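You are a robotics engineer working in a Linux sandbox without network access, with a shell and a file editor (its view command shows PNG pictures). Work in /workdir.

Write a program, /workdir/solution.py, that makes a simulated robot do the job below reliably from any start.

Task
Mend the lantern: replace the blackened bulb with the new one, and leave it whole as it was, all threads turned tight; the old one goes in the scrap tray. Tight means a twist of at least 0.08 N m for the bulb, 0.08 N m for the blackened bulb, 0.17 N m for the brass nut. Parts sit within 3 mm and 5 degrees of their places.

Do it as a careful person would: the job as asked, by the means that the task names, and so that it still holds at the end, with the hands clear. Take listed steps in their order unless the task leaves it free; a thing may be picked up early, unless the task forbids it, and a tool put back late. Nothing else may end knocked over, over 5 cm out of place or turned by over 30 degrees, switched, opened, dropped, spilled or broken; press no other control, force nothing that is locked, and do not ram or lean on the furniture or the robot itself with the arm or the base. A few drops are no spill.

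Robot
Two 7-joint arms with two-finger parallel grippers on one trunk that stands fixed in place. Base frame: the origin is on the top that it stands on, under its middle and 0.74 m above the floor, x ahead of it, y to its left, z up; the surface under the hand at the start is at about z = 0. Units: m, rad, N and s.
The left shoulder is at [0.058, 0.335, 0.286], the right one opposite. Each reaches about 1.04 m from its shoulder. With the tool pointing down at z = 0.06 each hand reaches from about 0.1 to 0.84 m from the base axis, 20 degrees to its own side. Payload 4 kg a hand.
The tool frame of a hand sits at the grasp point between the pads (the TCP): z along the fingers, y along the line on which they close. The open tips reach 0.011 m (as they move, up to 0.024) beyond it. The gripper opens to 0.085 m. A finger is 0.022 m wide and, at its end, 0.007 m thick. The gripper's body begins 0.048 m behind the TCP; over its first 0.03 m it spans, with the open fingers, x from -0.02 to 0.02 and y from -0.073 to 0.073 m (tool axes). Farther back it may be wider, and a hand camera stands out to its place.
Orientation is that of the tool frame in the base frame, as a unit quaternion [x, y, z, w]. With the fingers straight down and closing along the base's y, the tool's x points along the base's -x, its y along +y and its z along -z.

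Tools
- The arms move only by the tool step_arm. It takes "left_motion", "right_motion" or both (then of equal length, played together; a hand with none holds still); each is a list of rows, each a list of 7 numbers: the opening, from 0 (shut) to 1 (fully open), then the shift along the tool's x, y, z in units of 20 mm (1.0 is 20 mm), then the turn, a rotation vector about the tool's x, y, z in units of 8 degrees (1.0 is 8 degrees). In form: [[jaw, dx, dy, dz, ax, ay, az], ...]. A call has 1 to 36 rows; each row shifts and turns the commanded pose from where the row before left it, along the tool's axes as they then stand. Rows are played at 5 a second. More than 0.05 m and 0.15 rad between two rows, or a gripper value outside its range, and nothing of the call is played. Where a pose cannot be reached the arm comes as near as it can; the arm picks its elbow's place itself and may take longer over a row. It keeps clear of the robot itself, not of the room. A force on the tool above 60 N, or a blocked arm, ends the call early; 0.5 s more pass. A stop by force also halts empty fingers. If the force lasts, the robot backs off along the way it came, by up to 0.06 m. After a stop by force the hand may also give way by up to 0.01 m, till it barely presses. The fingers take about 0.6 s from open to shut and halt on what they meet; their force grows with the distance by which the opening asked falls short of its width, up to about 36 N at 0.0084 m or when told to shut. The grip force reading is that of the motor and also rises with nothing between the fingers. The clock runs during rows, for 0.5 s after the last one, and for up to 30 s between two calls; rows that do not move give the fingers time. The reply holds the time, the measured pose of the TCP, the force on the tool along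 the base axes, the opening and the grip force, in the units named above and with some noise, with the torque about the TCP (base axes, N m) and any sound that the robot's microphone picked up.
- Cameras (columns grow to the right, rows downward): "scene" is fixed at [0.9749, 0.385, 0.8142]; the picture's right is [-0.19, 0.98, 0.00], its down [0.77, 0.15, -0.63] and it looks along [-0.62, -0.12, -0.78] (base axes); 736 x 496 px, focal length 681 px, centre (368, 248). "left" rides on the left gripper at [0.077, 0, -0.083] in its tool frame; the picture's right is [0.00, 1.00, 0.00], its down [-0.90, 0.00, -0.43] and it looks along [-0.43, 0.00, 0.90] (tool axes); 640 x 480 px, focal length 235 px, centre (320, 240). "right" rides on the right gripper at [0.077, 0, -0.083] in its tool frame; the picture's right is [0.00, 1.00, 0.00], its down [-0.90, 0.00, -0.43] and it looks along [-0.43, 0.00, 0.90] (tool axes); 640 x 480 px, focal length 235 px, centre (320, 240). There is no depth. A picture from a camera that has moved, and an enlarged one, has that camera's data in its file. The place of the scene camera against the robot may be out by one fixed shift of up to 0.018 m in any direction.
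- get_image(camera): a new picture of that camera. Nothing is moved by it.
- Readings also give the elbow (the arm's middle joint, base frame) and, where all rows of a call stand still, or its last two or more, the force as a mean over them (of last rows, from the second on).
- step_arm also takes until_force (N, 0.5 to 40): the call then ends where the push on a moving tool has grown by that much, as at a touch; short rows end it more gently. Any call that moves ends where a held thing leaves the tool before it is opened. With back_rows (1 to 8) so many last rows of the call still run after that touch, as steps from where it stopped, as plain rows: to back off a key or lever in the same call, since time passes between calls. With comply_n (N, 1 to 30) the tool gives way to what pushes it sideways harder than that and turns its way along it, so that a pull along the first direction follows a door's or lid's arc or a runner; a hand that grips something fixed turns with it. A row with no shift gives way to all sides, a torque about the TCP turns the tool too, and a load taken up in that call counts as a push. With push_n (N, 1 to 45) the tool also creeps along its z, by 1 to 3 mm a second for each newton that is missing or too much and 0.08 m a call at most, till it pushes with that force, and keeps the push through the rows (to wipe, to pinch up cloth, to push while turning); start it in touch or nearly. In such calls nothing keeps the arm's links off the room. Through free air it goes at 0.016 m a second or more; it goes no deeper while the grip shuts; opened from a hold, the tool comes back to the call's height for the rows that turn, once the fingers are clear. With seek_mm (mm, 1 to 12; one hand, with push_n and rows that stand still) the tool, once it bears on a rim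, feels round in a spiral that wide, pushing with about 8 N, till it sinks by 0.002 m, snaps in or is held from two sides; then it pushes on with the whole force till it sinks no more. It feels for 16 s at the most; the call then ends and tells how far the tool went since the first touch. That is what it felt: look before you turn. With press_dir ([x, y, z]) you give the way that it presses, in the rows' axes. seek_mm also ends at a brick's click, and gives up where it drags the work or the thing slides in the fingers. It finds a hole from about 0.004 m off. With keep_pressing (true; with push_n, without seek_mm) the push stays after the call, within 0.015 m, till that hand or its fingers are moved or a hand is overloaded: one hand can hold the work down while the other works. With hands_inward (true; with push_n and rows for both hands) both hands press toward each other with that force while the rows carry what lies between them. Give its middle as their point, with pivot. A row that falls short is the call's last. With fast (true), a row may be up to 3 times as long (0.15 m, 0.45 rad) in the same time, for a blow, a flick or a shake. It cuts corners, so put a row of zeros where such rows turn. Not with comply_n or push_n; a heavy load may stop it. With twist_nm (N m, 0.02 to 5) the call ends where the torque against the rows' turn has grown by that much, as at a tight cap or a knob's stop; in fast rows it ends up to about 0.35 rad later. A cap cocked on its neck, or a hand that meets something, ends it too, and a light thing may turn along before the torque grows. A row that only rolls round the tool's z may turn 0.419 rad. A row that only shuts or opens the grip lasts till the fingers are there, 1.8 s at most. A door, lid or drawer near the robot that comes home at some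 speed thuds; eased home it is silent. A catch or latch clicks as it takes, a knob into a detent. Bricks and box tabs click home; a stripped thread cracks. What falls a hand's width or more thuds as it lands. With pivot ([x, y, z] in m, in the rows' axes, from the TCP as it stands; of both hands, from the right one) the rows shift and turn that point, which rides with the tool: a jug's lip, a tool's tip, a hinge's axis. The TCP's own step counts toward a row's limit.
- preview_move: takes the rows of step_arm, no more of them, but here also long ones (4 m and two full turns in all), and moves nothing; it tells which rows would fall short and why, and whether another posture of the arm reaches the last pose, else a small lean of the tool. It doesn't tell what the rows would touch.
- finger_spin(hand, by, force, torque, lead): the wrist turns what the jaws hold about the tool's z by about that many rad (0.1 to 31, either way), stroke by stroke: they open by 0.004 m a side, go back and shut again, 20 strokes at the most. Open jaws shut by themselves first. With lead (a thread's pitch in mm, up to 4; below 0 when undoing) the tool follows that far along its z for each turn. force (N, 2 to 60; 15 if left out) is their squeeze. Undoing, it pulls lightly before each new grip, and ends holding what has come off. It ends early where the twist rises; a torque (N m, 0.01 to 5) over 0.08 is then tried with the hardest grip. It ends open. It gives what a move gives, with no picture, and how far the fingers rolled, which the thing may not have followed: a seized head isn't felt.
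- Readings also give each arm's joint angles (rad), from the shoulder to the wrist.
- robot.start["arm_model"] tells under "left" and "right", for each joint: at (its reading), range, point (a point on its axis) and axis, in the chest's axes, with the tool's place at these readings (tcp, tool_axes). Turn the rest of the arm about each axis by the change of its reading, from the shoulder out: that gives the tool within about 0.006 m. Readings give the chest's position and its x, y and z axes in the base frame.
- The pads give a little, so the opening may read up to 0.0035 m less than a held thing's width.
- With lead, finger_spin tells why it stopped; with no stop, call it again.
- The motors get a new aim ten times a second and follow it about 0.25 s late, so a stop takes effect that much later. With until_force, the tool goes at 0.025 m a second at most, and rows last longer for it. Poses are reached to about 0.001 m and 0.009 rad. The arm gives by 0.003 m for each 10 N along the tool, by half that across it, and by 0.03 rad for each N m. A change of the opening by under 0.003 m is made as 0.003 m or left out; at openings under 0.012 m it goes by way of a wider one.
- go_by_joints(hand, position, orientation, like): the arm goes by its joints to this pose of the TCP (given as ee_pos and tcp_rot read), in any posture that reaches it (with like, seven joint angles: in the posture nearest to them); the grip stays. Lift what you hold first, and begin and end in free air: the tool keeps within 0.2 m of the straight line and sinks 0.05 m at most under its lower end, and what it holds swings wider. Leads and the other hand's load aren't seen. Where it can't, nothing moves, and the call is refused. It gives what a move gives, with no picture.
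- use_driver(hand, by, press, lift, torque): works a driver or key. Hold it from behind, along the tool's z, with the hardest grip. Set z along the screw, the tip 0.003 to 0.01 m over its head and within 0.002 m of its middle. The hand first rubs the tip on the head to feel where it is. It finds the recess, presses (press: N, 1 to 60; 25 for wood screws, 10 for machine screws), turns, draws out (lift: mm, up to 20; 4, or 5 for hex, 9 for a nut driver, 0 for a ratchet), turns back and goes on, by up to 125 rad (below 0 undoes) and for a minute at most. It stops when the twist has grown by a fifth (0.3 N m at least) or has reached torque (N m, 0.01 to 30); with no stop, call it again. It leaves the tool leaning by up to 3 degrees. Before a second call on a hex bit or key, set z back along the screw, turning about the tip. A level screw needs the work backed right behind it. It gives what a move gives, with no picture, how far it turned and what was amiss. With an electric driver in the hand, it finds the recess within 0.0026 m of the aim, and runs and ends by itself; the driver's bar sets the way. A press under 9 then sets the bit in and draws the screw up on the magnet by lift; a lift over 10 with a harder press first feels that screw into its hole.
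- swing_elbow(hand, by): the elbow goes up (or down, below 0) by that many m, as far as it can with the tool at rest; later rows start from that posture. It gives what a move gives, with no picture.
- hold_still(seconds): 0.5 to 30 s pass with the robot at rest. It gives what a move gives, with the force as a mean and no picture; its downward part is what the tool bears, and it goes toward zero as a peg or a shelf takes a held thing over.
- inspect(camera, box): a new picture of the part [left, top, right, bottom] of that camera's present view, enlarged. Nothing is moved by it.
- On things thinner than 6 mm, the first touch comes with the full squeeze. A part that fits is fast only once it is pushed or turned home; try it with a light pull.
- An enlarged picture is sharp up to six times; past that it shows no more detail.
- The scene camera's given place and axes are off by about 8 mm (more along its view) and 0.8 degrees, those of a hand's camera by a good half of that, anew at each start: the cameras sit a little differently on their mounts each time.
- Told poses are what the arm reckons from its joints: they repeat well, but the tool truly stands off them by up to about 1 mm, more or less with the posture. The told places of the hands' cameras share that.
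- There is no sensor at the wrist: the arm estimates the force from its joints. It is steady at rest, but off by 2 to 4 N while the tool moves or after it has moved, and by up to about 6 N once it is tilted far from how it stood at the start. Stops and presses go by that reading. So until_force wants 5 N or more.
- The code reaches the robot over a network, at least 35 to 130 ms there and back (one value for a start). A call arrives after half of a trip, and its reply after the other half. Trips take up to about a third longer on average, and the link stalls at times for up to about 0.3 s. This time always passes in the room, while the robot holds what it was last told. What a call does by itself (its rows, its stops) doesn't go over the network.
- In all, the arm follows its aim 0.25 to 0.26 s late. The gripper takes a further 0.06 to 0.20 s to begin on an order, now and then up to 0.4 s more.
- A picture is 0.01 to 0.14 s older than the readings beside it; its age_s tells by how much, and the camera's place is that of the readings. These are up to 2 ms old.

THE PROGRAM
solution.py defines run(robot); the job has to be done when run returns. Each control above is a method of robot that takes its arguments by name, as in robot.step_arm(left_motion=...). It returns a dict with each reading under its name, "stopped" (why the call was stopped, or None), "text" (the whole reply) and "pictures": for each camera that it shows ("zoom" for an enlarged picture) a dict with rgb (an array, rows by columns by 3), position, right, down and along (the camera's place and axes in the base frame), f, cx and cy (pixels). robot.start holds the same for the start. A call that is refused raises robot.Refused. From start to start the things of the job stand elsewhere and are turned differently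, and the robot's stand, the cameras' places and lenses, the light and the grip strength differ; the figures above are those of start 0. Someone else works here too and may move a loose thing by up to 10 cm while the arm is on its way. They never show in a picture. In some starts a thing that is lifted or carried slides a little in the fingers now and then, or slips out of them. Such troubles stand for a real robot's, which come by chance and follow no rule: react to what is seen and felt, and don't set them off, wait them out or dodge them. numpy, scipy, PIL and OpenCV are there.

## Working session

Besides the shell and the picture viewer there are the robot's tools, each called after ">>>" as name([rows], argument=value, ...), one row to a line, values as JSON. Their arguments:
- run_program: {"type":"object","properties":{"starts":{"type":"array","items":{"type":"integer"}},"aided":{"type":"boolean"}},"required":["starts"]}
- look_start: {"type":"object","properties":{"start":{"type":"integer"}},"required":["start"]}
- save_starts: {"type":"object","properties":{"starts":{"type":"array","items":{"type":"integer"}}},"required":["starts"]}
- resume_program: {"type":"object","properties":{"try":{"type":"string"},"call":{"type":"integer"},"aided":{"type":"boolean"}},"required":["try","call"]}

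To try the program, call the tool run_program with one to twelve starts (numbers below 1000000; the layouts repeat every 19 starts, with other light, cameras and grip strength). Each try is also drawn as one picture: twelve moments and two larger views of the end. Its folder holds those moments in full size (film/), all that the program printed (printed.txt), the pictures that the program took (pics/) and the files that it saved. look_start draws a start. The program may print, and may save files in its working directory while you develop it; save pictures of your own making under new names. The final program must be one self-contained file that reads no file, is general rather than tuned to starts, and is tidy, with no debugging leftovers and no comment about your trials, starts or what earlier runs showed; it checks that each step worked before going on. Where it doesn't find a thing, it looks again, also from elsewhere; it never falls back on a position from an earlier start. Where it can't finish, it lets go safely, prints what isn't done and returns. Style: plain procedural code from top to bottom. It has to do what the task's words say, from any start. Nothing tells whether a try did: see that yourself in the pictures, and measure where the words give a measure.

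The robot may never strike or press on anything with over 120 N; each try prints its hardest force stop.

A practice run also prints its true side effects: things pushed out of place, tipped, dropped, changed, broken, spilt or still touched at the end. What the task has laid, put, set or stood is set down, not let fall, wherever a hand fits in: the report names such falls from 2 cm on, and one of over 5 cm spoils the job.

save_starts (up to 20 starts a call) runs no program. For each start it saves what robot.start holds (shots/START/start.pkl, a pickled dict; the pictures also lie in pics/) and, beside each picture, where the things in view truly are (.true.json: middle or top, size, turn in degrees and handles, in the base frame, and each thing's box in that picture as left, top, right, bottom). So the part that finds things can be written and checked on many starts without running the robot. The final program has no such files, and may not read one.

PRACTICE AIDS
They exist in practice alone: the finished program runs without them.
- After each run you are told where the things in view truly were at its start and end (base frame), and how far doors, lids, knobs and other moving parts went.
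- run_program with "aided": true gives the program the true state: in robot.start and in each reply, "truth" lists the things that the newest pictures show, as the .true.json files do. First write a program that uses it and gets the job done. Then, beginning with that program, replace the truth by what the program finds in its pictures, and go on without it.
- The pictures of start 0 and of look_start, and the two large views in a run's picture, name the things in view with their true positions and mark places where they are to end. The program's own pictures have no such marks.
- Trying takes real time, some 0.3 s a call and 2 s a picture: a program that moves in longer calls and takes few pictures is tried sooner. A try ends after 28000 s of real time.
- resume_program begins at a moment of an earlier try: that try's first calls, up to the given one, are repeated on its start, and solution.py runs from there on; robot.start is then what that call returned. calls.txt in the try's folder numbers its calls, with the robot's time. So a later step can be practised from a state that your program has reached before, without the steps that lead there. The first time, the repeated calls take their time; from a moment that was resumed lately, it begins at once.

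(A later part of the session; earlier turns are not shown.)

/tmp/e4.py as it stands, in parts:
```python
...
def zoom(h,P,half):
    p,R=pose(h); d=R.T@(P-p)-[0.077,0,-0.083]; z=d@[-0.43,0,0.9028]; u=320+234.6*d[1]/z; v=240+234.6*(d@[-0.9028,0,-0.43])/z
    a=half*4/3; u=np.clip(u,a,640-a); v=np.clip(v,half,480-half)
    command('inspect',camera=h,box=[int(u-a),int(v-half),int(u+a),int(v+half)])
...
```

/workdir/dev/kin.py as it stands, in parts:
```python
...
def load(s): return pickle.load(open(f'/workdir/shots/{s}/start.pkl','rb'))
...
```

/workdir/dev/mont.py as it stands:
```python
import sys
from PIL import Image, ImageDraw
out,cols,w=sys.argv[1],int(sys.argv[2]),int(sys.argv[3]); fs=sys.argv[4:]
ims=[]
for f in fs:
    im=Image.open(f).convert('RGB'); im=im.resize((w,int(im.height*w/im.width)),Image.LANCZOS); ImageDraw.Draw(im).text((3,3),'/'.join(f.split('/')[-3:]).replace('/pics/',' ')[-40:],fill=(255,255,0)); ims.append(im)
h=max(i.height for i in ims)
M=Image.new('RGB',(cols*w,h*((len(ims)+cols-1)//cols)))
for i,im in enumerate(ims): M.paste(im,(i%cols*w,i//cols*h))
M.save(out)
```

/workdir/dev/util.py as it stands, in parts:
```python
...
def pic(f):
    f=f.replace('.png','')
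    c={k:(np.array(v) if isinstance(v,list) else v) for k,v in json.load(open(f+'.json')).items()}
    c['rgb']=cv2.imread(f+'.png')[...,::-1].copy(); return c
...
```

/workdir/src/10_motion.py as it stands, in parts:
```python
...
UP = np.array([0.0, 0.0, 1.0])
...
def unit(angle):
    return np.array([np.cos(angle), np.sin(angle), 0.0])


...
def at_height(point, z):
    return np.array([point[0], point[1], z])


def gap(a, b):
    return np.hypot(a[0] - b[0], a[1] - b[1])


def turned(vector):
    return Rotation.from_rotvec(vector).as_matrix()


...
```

View /tmp/m.png

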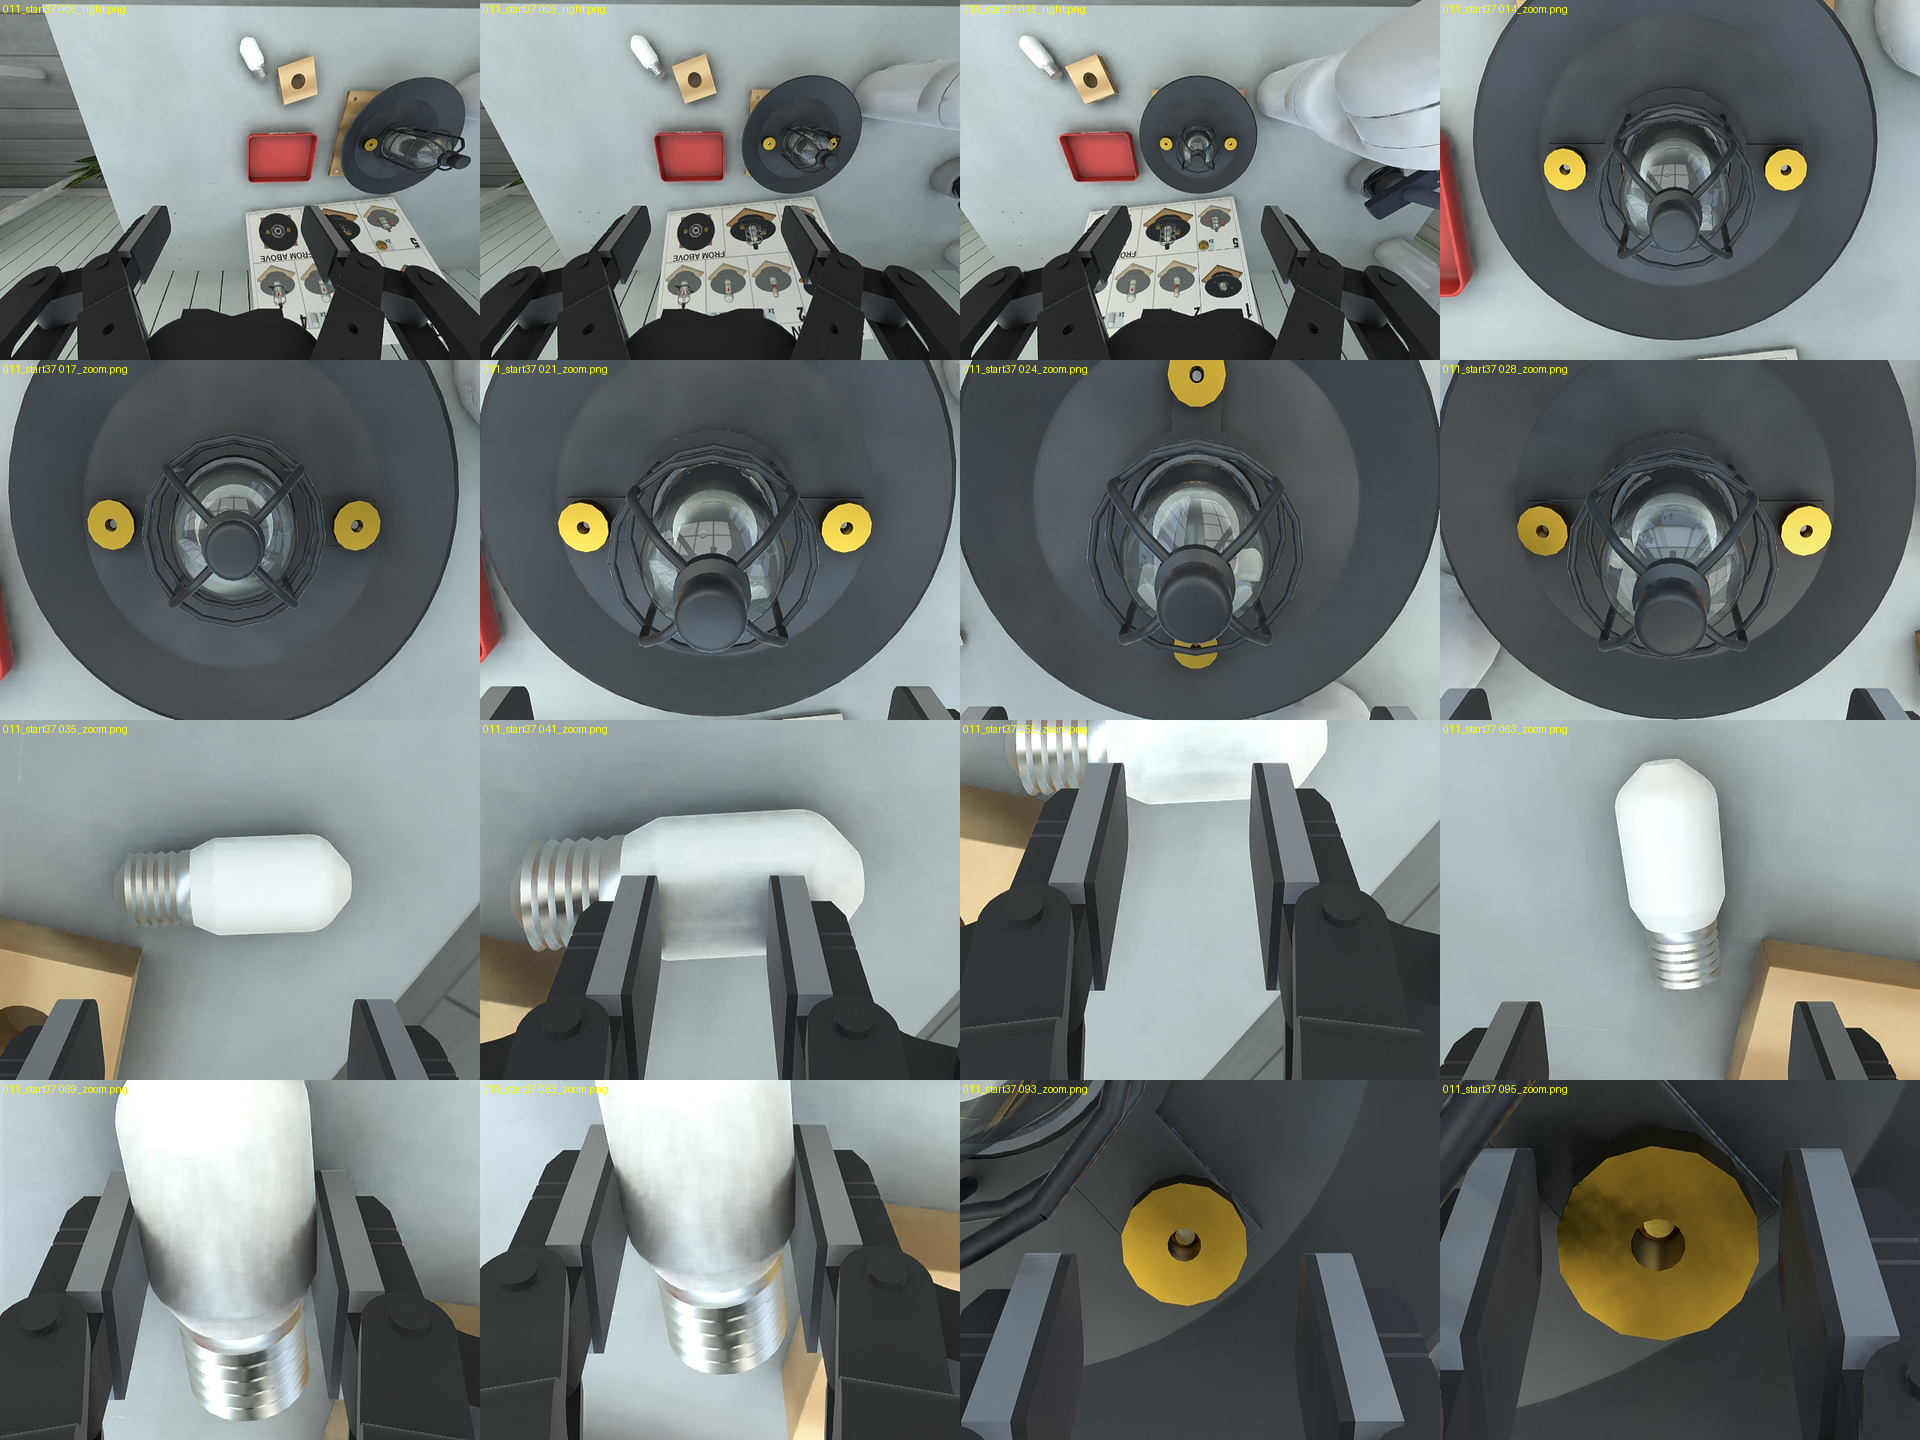

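```bash
cd /workdir; cat runs/011_start37/pics/021_zoom.json; echo; cat runs/011_start37/pics/006_right.json; echo; python3 - <<'E'
import pickle
st=pickle.load(open('/workdir/shots/1/start.pkl','rb'))
for k,c in st['pictures'].items(): print(k,{a:(b if a!='rgb' else b.shape) for a,b in c.items()})
E
python3 dev/mont.py /tmp/m.png 4 480 $(for s in 20 22 23 25 26 28 29 30 31 34 35 37; do ls runs/011_start$s/pics/*.png | sed -n 5p; done)
```

```text
{"position": [0.1995, -0.4356, 0.3088], "right": [-0.7071, 0.7071, -0.0026], "down": [0.6389, 0.6405, 0.4263], "along": [0.303, 0.2998, -0.9045], "f": 625.5, "cx": 322.7, "cy": 344.0, "age_s": 0.027}
{"position": [0.4196, -0.6984, 0.4322], "right": [-0.709, 0.7052, 0.0051], "down": [0.638, 0.6382, 0.4309], "along": [0.3006, 0.3088, -0.9024], "f": 234.6, "cx": 320.0, "cy": 240.0, "age_s": 0.025}
scene {'position': array([ 0.4886, -1.4449,  0.8002]), 'right': array([0.9842, 0.1771, 0.    ]), 'down': array([ 0.0994, -0.5523, -0.8277]), 'along': array([-0.1466,  0.8146, -0.5612]), 'f': 681.4, 'cx': 368.0, 'cy': 248.0, 'age_s': 0.109, 'rgb': (496, 736, 3)}
right {'position': array([ 0.3905, -0.609 ,  0.3792]), 'right': array([1.e-03, 1.e+00, 6.e-04]), 'down': array([ 0.9044, -0.0011,  0.4268]), 'along': array([ 4.268e-01,  1.000e-04, -9.044e-01]), 'f': 234.6, 'cx': 320.0, 'cy': 240.0, 'age_s': 0.023, 'rgb': (480, 640, 3)}
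left {'position': array([ 0.3824, -0.0284,  0.4623]), 'right': array([-0.0031,  1.    ,  0.0037]), 'down': array([0.9032, 0.0011, 0.4292]), 'along': array([ 0.4291,  0.0047, -0.9032]), 'f': 234.6, 'cx': 320.0, 'cy': 240.0, 'age_s': 0.018, 'rgb': (480, 640, 3)}
```

View /tmp/m.png

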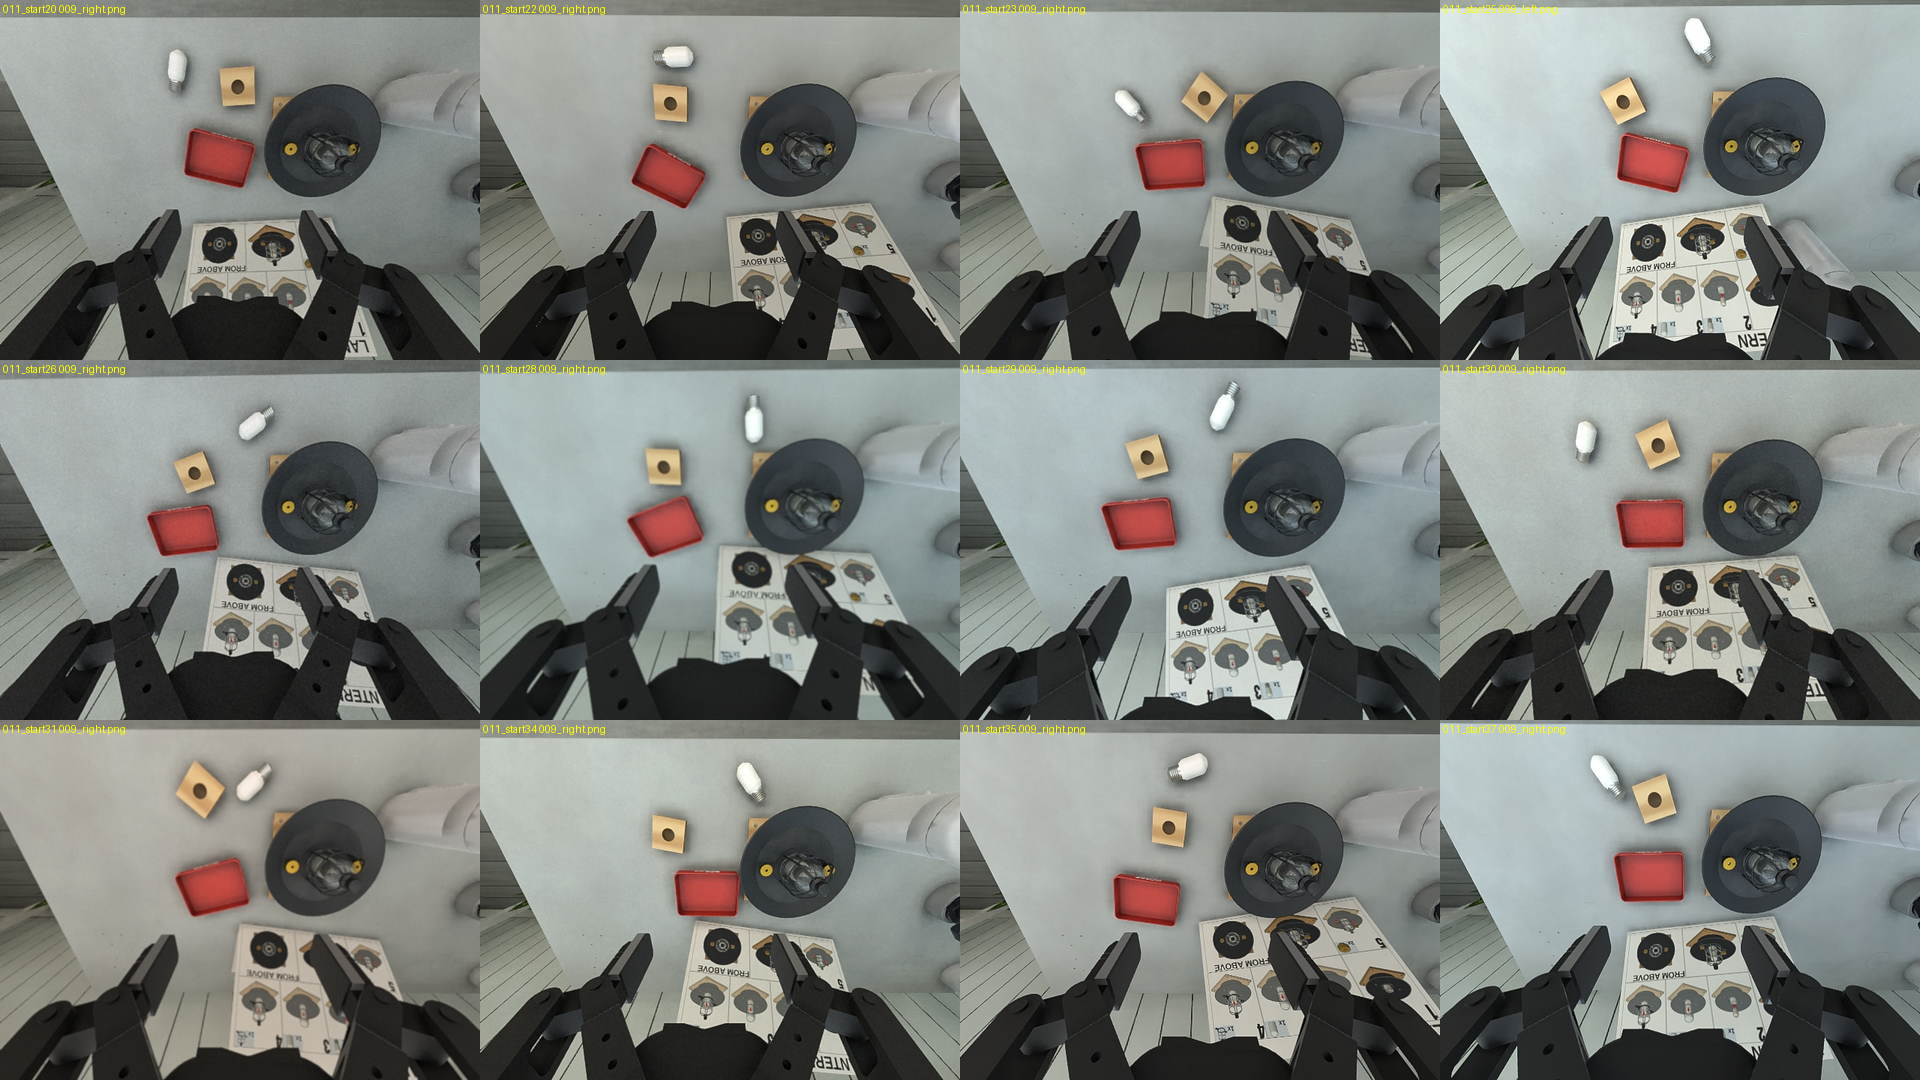

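>>> save_starts(starts=[100,101,102,103,104,105,106,107,108,109,110,111,112,113,114,115,116,117,118,120])

```text
shots/100: start.pkl, pics/000_scene.true.json, pics/000_right.true.json, pics/000_left.true.json
shots/101: start.pkl, pics/000_scene.true.json, pics/000_right.true.json, pics/000_left.true.json
shots/102: start.pkl, pics/000_scene.true.json, pics/000_right.true.json, pics/000_left.true.json
shots/103: start.pkl, pics/000_scene.true.json, pics/000_right.true.json, pics/000_left.true.json
shots/104: start.pkl, pics/000_scene.true.json, pics/000_right.true.json, pics/000_left.true.json
shots/105: start.pkl, pics/000_scene.true.json, pics/000_right.true.json, pics/000_left.true.json
shots/106: start.pkl, pics/000_scene.true.json, pics/000_right.true.json, pics/000_left.true.json
shots/107: start.pkl, pics/000_scene.true.json, pics/000_right.true.json, pics/000_left.true.json
shots/108: start.pkl, pics/000_scene.true.json, pics/000_right.true.json, pics/000_left.true.json
shots/109: start.pkl, pics/000_scene.true.json, pics/000_right.true.json, pics/000_left.true.json
shots/110: start.pkl, pics/000_scene.true.json, pics/000_right.true.json, pics/000_left.true.json
shots/111: start.pkl, pics/000_scene.true.json, pics/000_right.true.json, pics/000_left.true.json
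shots/112: start.pkl, pics/000_scene.true.json, pics/000_right.true.json, pics/000_left.true.json
shots/113: start.pkl, pics/000_scene.true.json, pics/000_right.true.json, pics/000_left.true.json
shots/114: start.pkl, pics/000_scene.true.json, pics/000_right.true.json, pics/000_left.true.json
shots/115: start.pkl, pics/000_scene.true.json, pics/000_right.true.json, pics/000_left.true.json
shots/116: start.pkl, pics/000_scene.true.json, pics/000_right.true.json, pics/000_left.true.json
shots/117: start.pkl, pics/000_scene.true.json, pics/000_right.true.json, pics/000_left.true.json
shots/118: start.pkl, pics/000_scene.true.json, pics/000_right.true.json, pics/000_left.true.json
shots/120: start.pkl, pics/000_scene.true.json, pics/000_right.true.json, pics/000_left.true.json
```

```bash
cd /workdir; cat > src/20_seeing.py <<'E'


# ---------------------------------------------------------------- pictures

def mounted(picture, mount):
    """A picture with its camera's place and axes, corrected by a shift and a turn of the mount."""
    axes = np.column_stack([picture["right"], picture["down"], picture["along"]])
    return dict(picture, place=picture["position"] + axes @ mount[:3], axes=axes @ turned(mount[3:]))


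def project(view, points):
    local = (np.asarray(points) - view["place"]) @ view["axes"]
    return view["f"] * local[..., :2] / np.maximum(local[..., 2:], 1e-4) + [view["cx"], view["cy"]]


def onto_level(view, point, z):
    """Where the line of sight through a point meets the level z."""
    sight = point - view["place"]
    return view["place"] + sight * (z - view["place"][2]) / sight[2]


def colours_at(view, points, blur=0.0):
    """Colours at a two-dimensional array of points; NaN outside the picture."""
    image = view["rgb"].astype(np.float32)
    if blur:
        image = cv2.GaussianBlur(image, (0, 0), blur)
    pixels = np.clip(project(view, points) - 0.5, -9, 9999).astype(np.float32)
    return cv2.remap(image, pixels[..., 0], pixels[..., 1], cv2.INTER_LINEAR, borderValue=(np.nan,) * 3)


def level_grid(middle, reach, z, cell):
    steps = np.arange(-round(reach / cell), round(reach / cell) + 1) * cell
    x, y = np.meshgrid(middle[0] + steps, middle[1] + steps)
    return np.stack([x, y, np.full_like(x, z)], -1)


def disc(radius, cell, size=None):
    steps = np.arange(-round((size or radius) / cell), round((size or radius) / cell) + 1) * cell
    return (np.hypot(*np.meshgrid(steps, steps)) <= radius).astype(np.float32)


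def share(mask, kernel):
    """For each cell, the mean of the mask under the kernel."""
    return cv2.filter2D(mask.astype(np.float32), -1, kernel / kernel.sum(), borderType=cv2.BORDER_CONSTANT)


def peaks(score, grid, least, apart, most):
    score, found = score.copy(), []
    while len(found) < most and score.max() > least:
        found.append(grid.reshape(-1, 3)[score.argmax()])
        score[np.hypot(*(grid - found[-1])[..., :2].transpose(2, 0, 1)) < apart] = -np.inf
    return found


def brightness(colours):
    return colours.mean(-1)


def yellowness(colours):
    return colours[..., :2].mean(-1) - colours[..., 2]


def is_brass(colours):
    return (colours[..., 2] < 0.62 * colours[..., 1]) & (colours[..., 1] > 0.62 * colours[..., 0]) & (yellowness(colours) > 35)


def fit_circle(view, middle, radius, feature, leeway, rays=72):
    """Fit a level circle at whose edge the feature falls: its middle, its radius and the share of the edge seen."""
    ways = np.array([unit(a) for a in np.arange(rays) * 2 * np.pi / rays])
    fit = np.array([middle[0], middle[1], radius])
    for span in (leeway, leeway / 2, leeway / 3):
        start = at_height(fit, middle[2])
        radii = fit[2] + np.linspace(-1.3, 1.3, 105) * span
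        levels = feature(colours_at(view, start + radii[None, :, None] * ways[:, None], 1.0))
        fall = np.nan_to_num(-ndimage.gaussian_filter1d(levels, 0.00012 / (radii[1] - radii[0]), order=1))[:, 12:-12]
        sharp = fall.max(1) > max(1e-6, 0.3 * np.percentile(fall.max(1), 70))
        if sharp.sum() < rays / 4:
            return middle, radius, 0.0
        edge = (start + radii[12:-12][fall.argmax(1), None] * ways)[sharp, :2]

        def misses(x):
            return np.append(np.linalg.norm(edge - x[:2], axis=1) - x[2], 0.3 * (x[2] - radius))

        for scale in (span / 3, 0.0002):
            fit = least_squares(misses, fit, loss="cauchy", f_scale=scale, x_scale=0.001).x
    return at_height(fit, middle[2]), fit[2], np.sum(np.abs(misses(fit)[:-1]) < 0.0005) / rays


# ---------------------------------------------------------------- finding the lantern and its nuts

def dishes_in(view, middle, reach):
    """Places where a dark round dish with brass on it may stand, the likeliest first."""
    cell = 0.005
    grid = level_grid(middle, reach, DISH_TOP, cell)
    colours = colours_at(view, grid)
    dark = brightness(colours) < 0.62 * np.percentile(brightness(view["rgb"]), 70)
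    rim = disc(0.112, cell) - disc(0.05, cell, 0.112)
    around = disc(0.17, cell) - disc(0.135, cell, 0.17)
    brass = share(is_brass(colours), disc(0.085, cell)) > 0.003
    return peaks(share(dark, rim) - share(dark, around) + 0.2 * brass, grid, 0.3, 0.1, 3)


def nuts_in(view, middle, reach):
    """Middles of the nuts' top faces that show at the level of middle, the nearest first."""
    cell = 0.001
    grid = level_grid(middle, reach, middle[2], cell)
    colours = colours_at(view, grid, 0.7)
    if not is_brass(colours).any():
        return []
    face = np.where(is_brass(colours), np.minimum(1, yellowness(colours) / np.percentile(yellowness(colours)[is_brass(colours)], 40)), 0)
    score = share(face, disc(0.012, cell) - disc(0.004, cell, 0.012)) - share(face, disc(0.02, cell) - disc(0.014, cell, 0.02))
    fits = [fit_circle(view, place, NUT_RADIUS, yellowness, 0.003) for place in peaks(score, grid, 0.4, 0.02, 4)]
    return sorted(((place, radius) for place, radius, seen in fits if seen > 0.5 and abs(radius / NUT_RADIUS - 1) < 0.2),
                  key=lambda fit: gap(fit[0], middle))


def solve_mount(sightings, nuts):
    """The camera's mount and the nuts' places that best explain where the nuts were sighted."""
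    def misses(x):
        tops = [at_height(x[6 + 2 * i:], NUT_TOP) for i in (0, 1)]
        errors = [(project(mounted(picture, x[:6]), tops[i]) - pixel) / picture["f"]
                  * np.linalg.norm(tops[i] - picture["position"]) / 0.0004 for picture, i, pixel in sightings]
        return np.concatenate(errors + [x[:3] / 0.004, x[3:6] / 0.006, [(gap(*tops) - 2 * STUD_RADIUS) / 0.0002]])

    x = least_squares(misses, np.r_[np.zeros(6), nuts[0][:2], nuts[1][:2]], loss="soft_l1", f_scale=2, x_scale=0.001).x
    return x[:6], [at_height(x[6:], NUT_TOP), at_height(x[8:], NUT_TOP)], np.median(np.abs(misses(x))) * 0.0004
E
cat > src/05_sizes.py <<'E'
DISH_RADIUS, DISH_TOP, DISH_FLOOR = 0.121, 0.068, 0.056
STUD_RADIUS, STUD_TOP = 0.066, 0.068
NUT_RADIUS, NUT_TOP = 0.0123, 0.075
E
cat > dev/t1.py <<'E'
import glob,pickle,json,sys,warnings
sys.path.insert(0,'/workdir/dev')
for f in sorted(glob.glob('/workdir/src/[0-4]*.py')): exec(open(f).read())
from util import pic
np.set_printoptions(precision=2,suppress=True,linewidth=200)
A=np.array([0.3889,0.2475,0]);B=np.array([0.2475,-0.3889,0])
def lant(s): return (A,np.radians(45)) if s%19 in (0,6) else (B,np.radians(-45))
E
cat > /tmp/t.py <<'E'
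exec(open('/workdir/dev/t1.py').read())
for d in sorted(glob.glob('shots/*'),key=lambda d:int(d[6:])):
    s=int(d[6:]); st=pickle.load(open(d+'/start.pkl','rb')); C,al=lant(s)
    g=dishes_in(mounted(st['pictures']['scene'],np.zeros(6)),[0.3,0],0.8)
    print(s,[round(gap(x,C),3) for x in g],end='; ')
print()
for d in sorted(glob.glob('runs/011*')):
    s=int(d.split('start')[1]); C,al=lant(s); N=[C+k*0.066*unit(al)+UP*0.075 for k in (1,-1)]
    Zs=sorted(glob.glob(d+'/pics/*zoom.png')); sights=[]; raw=[]
    for f in Zs[:5]:
        p=pic(f); v=mounted(p,np.zeros(6))
        for c,r in nuts_in(v,C+UP*0.075,0.1):
            i=int(gap(c,N[1])<gap(c,N[0])); sights.append((p,i,project(v,c))); raw.append(gap(c,N[i])*1000)
    m,nn,res=solve_mount(sights,N)
    o=''
    if s!=34:
      for f in Zs[-2:]:
        v=mounted(pic(f),m); c,r=nuts_in(v,N[0],0.02)[0]; o+=' close %s r%.2f'%((c-nn[0])[:2]*1000,r*1000)
    print(s,len(sights),'raw %.1f'%np.mean(raw),m*1000,'err',(nn[0]-N[0])[:2]*1000,(nn[1]-N[1])[:2]*1000,'res %.2f'%(res*1000),o)
E
python3 /tmp/t.py
```

```text
0 [np.float64(0.032), np.float64(0.374), np.float64(0.375)]; 1 [np.float64(0.034), np.float64(0.311), np.float64(0.387)]; 2 [np.float64(0.018), np.float64(0.15), np.float64(0.118)]; 3 [np.float64(0.026), np.float64(0.357), np.float64(0.624)]; 4 [np.float64(0.016), np.float64(0.162), np.float64(0.313)]; 5 [np.float64(0.11), np.float64(0.014), np.float64(0.159)]; 6 [np.float64(0.04), np.float64(0.478), np.float64(0.395)]; 7 [np.float64(0.041), np.float64(0.141), np.float64(0.394)]; 8 [np.float64(0.022), np.float64(0.387), np.float64(1.324)]; 9 [np.float64(0.024), np.float64(0.356), np.float64(0.129)]; 10 [np.float64(0.029), np.float64(0.381), np.float64(0.482)]; 11 [np.float64(0.022), np.float64(0.144), np.float64(0.295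)]; 12 [np.float64(0.01), np.float64(0.38), np.float64(0.522)]; 13 [np.float64(0.013), np.float64(0.323), np.float64(0.361)]; 14 [np.float64(0.038), np.float64(0.07), np.float64(0.374)]; 15 [np.float64(0.018), np.float64(0.369), np.float64(0.622)]; 16 [np.float64(0.145), np.float64(0.027), np.float64(0.154)]; 17 [np.float64(0.092), np.float64(0.009), np.float64(0.317)]; 18 [np.float64(0.053), np.float64(0.15), np.float64(0.319)]; 100 [np.float64(0.022), np.float64(0.89), np.float64(0.163)]; 101 [np.float64(0.003), np.float64(0.628), np.float64(0.514)]; 102 [np.float64(0.028), np.float64(0.96), np.float64(0.352)]; 103 [np.float64(0.038), np.float64(0.292), np.float64(0.658)]; 104 [np.float64(0.007), np.float64(0.108), np.float64(0.172)]; 105 [np.float64(0.021), np.float64(0.531), np.float64(0.351)]; 106 [np.float64(0.03), np.float64(0.518), np.float64(0.157)]; 107 [np.float64(0.026), np.float64(0.128), np.float64(0.284)]; 108 [np.float64(0.017), np.float64(0.361), np.float64(0.511)]; 109 [np.float64(0.024), np.float64(0.346), np.float64(0.356)]; 110 [np.float64(0.014), np.float64(1.126), np.float64(0.116)]; 111 [np.float64(0.034), np.float64(0.352), np.float64(0.125)]; 112 [np.float64(0.031), np.float64(0.343), np.float64(0.276)]; 113 [np.float64(0.034), np.float64(0.383), np.float64(0.395)]; 114 [np.float64(0.045), np.float64(0.35), np.float64(0.946)]; 115 [np.float64(0.013), np.float64(0.379), np.float64(0.366)]; 116 [np.float64(0.178), np.float64(0.013), np.float64(0.554)]; 117 [np.float64(0.045), np.float64(0.462), np.float64(1.355)]; 118 [np.float64(0.057), np.float64(0.152), np.float64(0.398)]; 120 [np.float64(0.021), np.float64(0.616), np.float64(0.605)]; 
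20 9 raw 4.1 [  1.82   1.23  -8.56   5.02 -12.44  -4.49] err [-0.32  0.4 ] [0.06 0.75] res 0.12  close [0.36 0.11] r12.34 close [ 0.2  -0.25] r12.32
22 9 raw 4.6 [ 2.5   0.63 -5.82  4.81  5.56 -2.45] err [-0.13 -0.2 ] [0.24 0.13] res 0.08  close [0.51 0.04] r12.34 close [0.63 0.37] r12.33
23 9 raw 2.7 [-2.95  2.36  0.89  3.51  1.39  3.01] err [ 0.01 -0.59] [ 0.29 -0.3 ] res 0.08  close [-0.29 -0.33] r12.36 close [-0.21 -0.09] r12.34
25 9 raw 3.0 [  1.64  -2.06   5.02 -11.28  -3.75  -4.37] err [-0.11  0.42] [ 0.82 -0.49] res 0.16  close [-0.03 -0.07] r12.37 close [-0.11 -0.36] r12.32
26 9 raw 4.4 [ 1.22  1.92 -9.33 -1.58  3.51  6.82] err [ 2.14 -0.56] [ 1.67 -1.05] res 0.12  close [-0.38  0.21] r12.39 close [-1.15  0.53] r12.37
28 10 raw 6.3 [-0.39  6.45 -0.69  2.   -6.37 -2.4 ] err [-0.19  0.09] [-0.33 -0.07] res 0.08  close [0.27 0.03] r12.39 close [ 0.35 -0.21] r12.37
29 8 raw 2.5 [ 1.07 -0.07  7.62  0.98  0.04  0.54] err [-0.05  0.47] [-0.19  0.37] res 0.02  close [ 0.08 -0.36] r12.40 close [ 0.13 -0.42] r12.40
30 9 raw 4.2 [ 2.28  1.79 -0.37 -3.6   2.24  1.95] err [-0.07 -0.25] [ 0.06 -0.09] res 0.07  close [-0.2  -0.14] r12.39 close [-0.25 -0.16] r12.37
31 9 raw 3.6 [-2.29  0.56  5.36  3.44 -3.13 -1.75] err [-0.25 -0.56] [-0.24 -0.55] res 0.06  close [-0.09  0.15] r12.42 close [0.15 0.04] r12.43
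34 9 raw 7.2 [ 5.91 -1.84 -7.96  2.62  0.01 -2.58] err [-0.09 -0.23] [-0.14 -0.34] res 0.09 
35 9 raw 2.4 [-3.56  0.57  1.58  3.2   3.19 -1.51] err [ 1.05 -0.38] [ 1.   -0.37] res 0.11  close [-0.56 -0.07] r12.40 close [-0.74  0.07] r12.42
37 10 raw 7.4 [ 2.42  4.8   4.43 -1.89  2.54  0.32] err [-0.51 -0.63] [-0.38 -0.5 ] res 0.09  close [-0.05  0.54] r12.38 close [0.09 0.67] r12.38
```

```bash
cd /workdir; cat > /tmp/t.py <<'E'
exec(open('/workdir/dev/t1.py').read())
rows=[]
for d in sorted(glob.glob('runs/011*'))[::1]:
    s=int(d.split('start')[1]); C,al=lant(s)
    fs=[f for f in sorted(glob.glob(d+'/pics/*.png'))[3:] if 'zoom' not in f]
    v=mounted(pic(fs[1]),np.zeros(6)); g=level_grid(C+0.15*unit(al),0.45,0,0.004)
    c=np.nan_to_num(colours_at(v,g,1.5)); b=brightness(c)+1
    ring=(np.hypot(*(g-C-0.2*unit(al))[...,:2].transpose(2,0,1))<0.25)&(b>100)&(np.ptp(c,axis=-1)<0.2*b)
    t=np.median(c[ring],0); n=c/t; w=(n[...,0]-n[...,2])/(n.mean(-1)+1e-3)
    print(s,t)
    rows.append(np.hstack([np.clip(n*170,0,255).astype('u1'),np.repeat(np.clip(100+w*1200,0,255).astype('u1')[...,None],3,-1)]))
im=np.vstack([np.hstack(rows[i:i+3]) for i in range(0,12,3)])
cv2.imwrite('/tmp/m.png',cv2.resize(im[...,::-1],None,fx=1.35,fy=1.35))
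E
python3 /tmp/t.py | tr '\n' ' '
```

```text
20 [151.37 156.41 152.82] 22 [151.53 154.47 150.01] 23 [159.1  165.97 163.09] 25 [178.27 187.5  185.82] 26 [154.44 160.24 158.19] 28 [160.25 172.54 171.44] 29 [159.04 171.79 172.82] 30 [168.73 175.81 171.05] 31 [166.64 163.19 154.36] 34 [174.32 180.74 173.87] 35 [160.57 163.71 158.91] 37 [164.68 174.86 174.5 ] 
```

View /tmp/m.png

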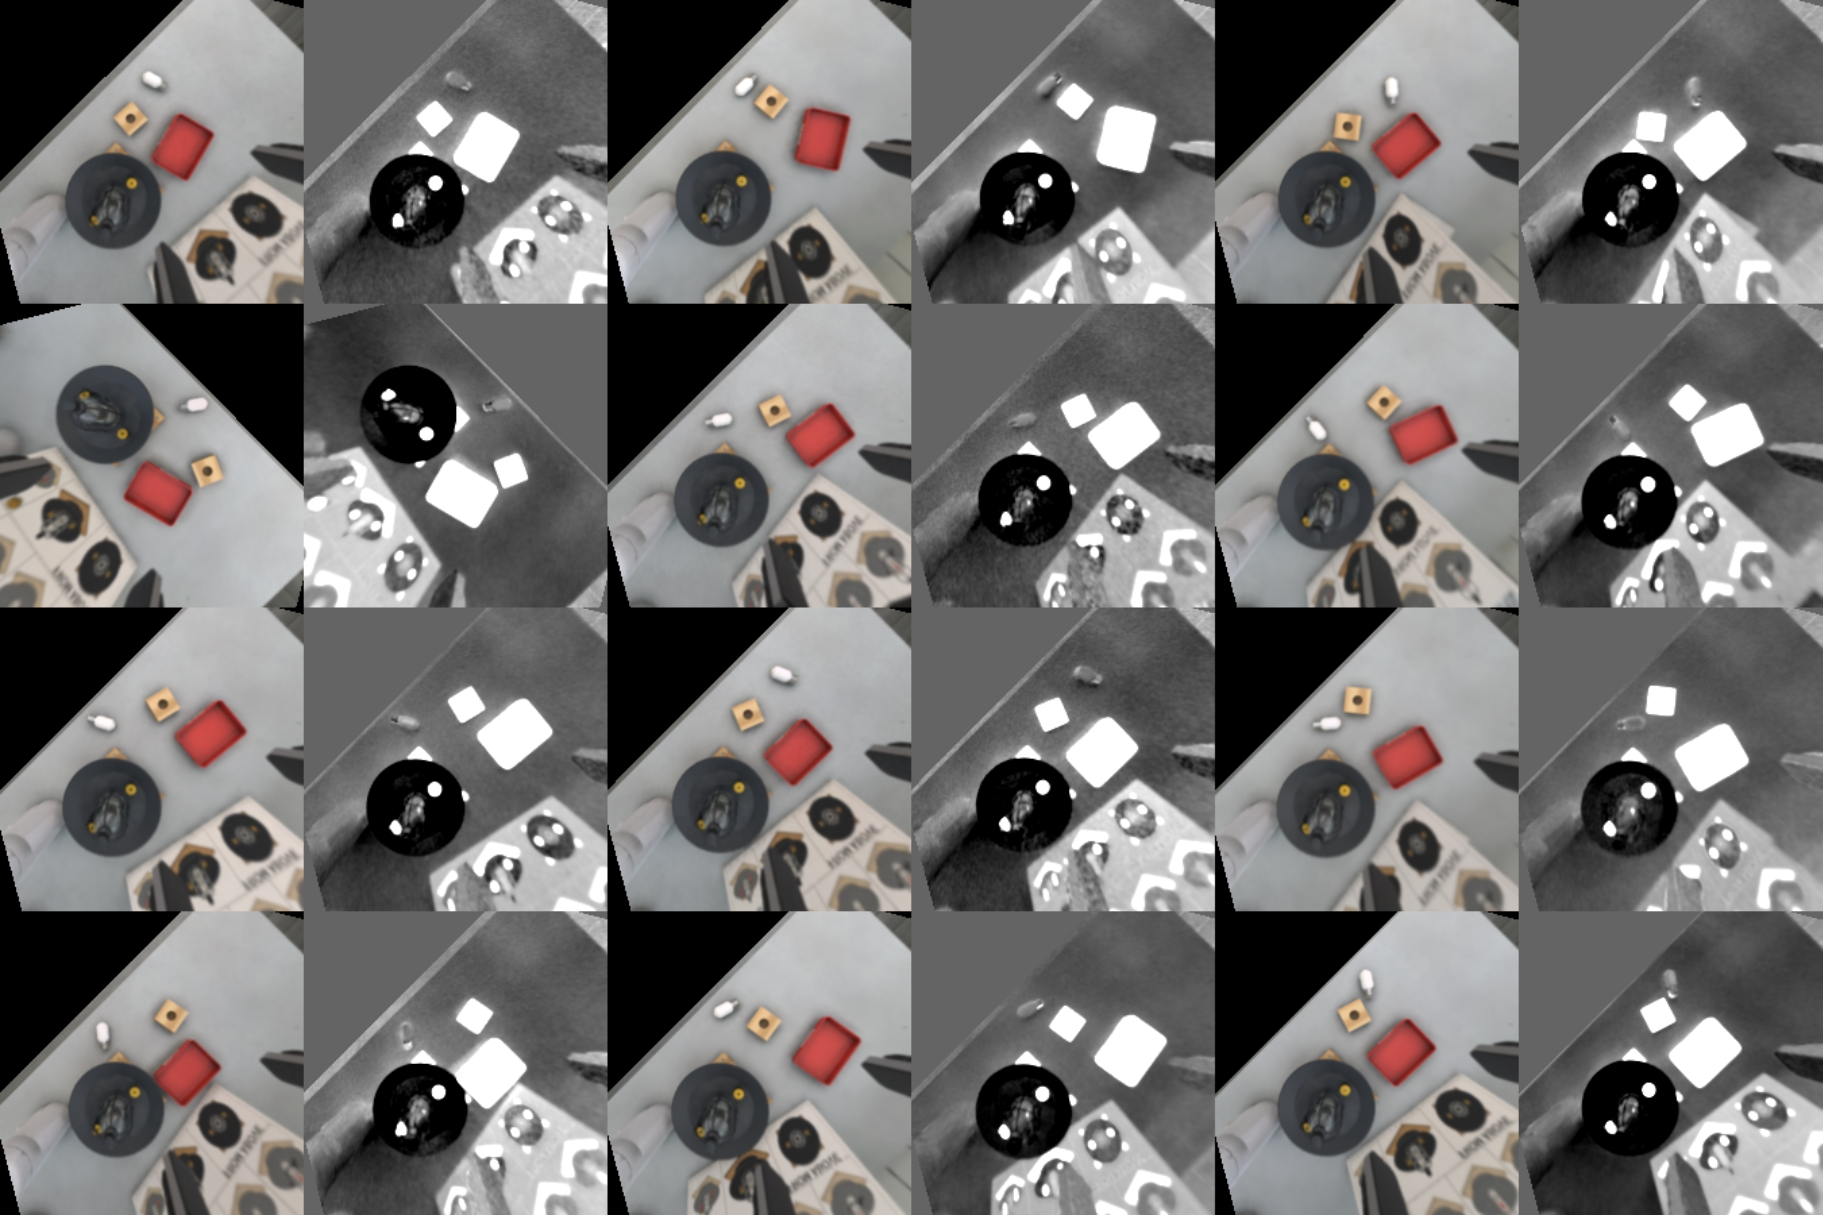

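```bash
cd /workdir; python3 dev/mont.py /tmp/m.png 3 640 runs/007_start0/pics/{171_left,172_zoom,154_left,174_zoom,176_zoom,185_zoom}.png
```

```text
(no output)
```

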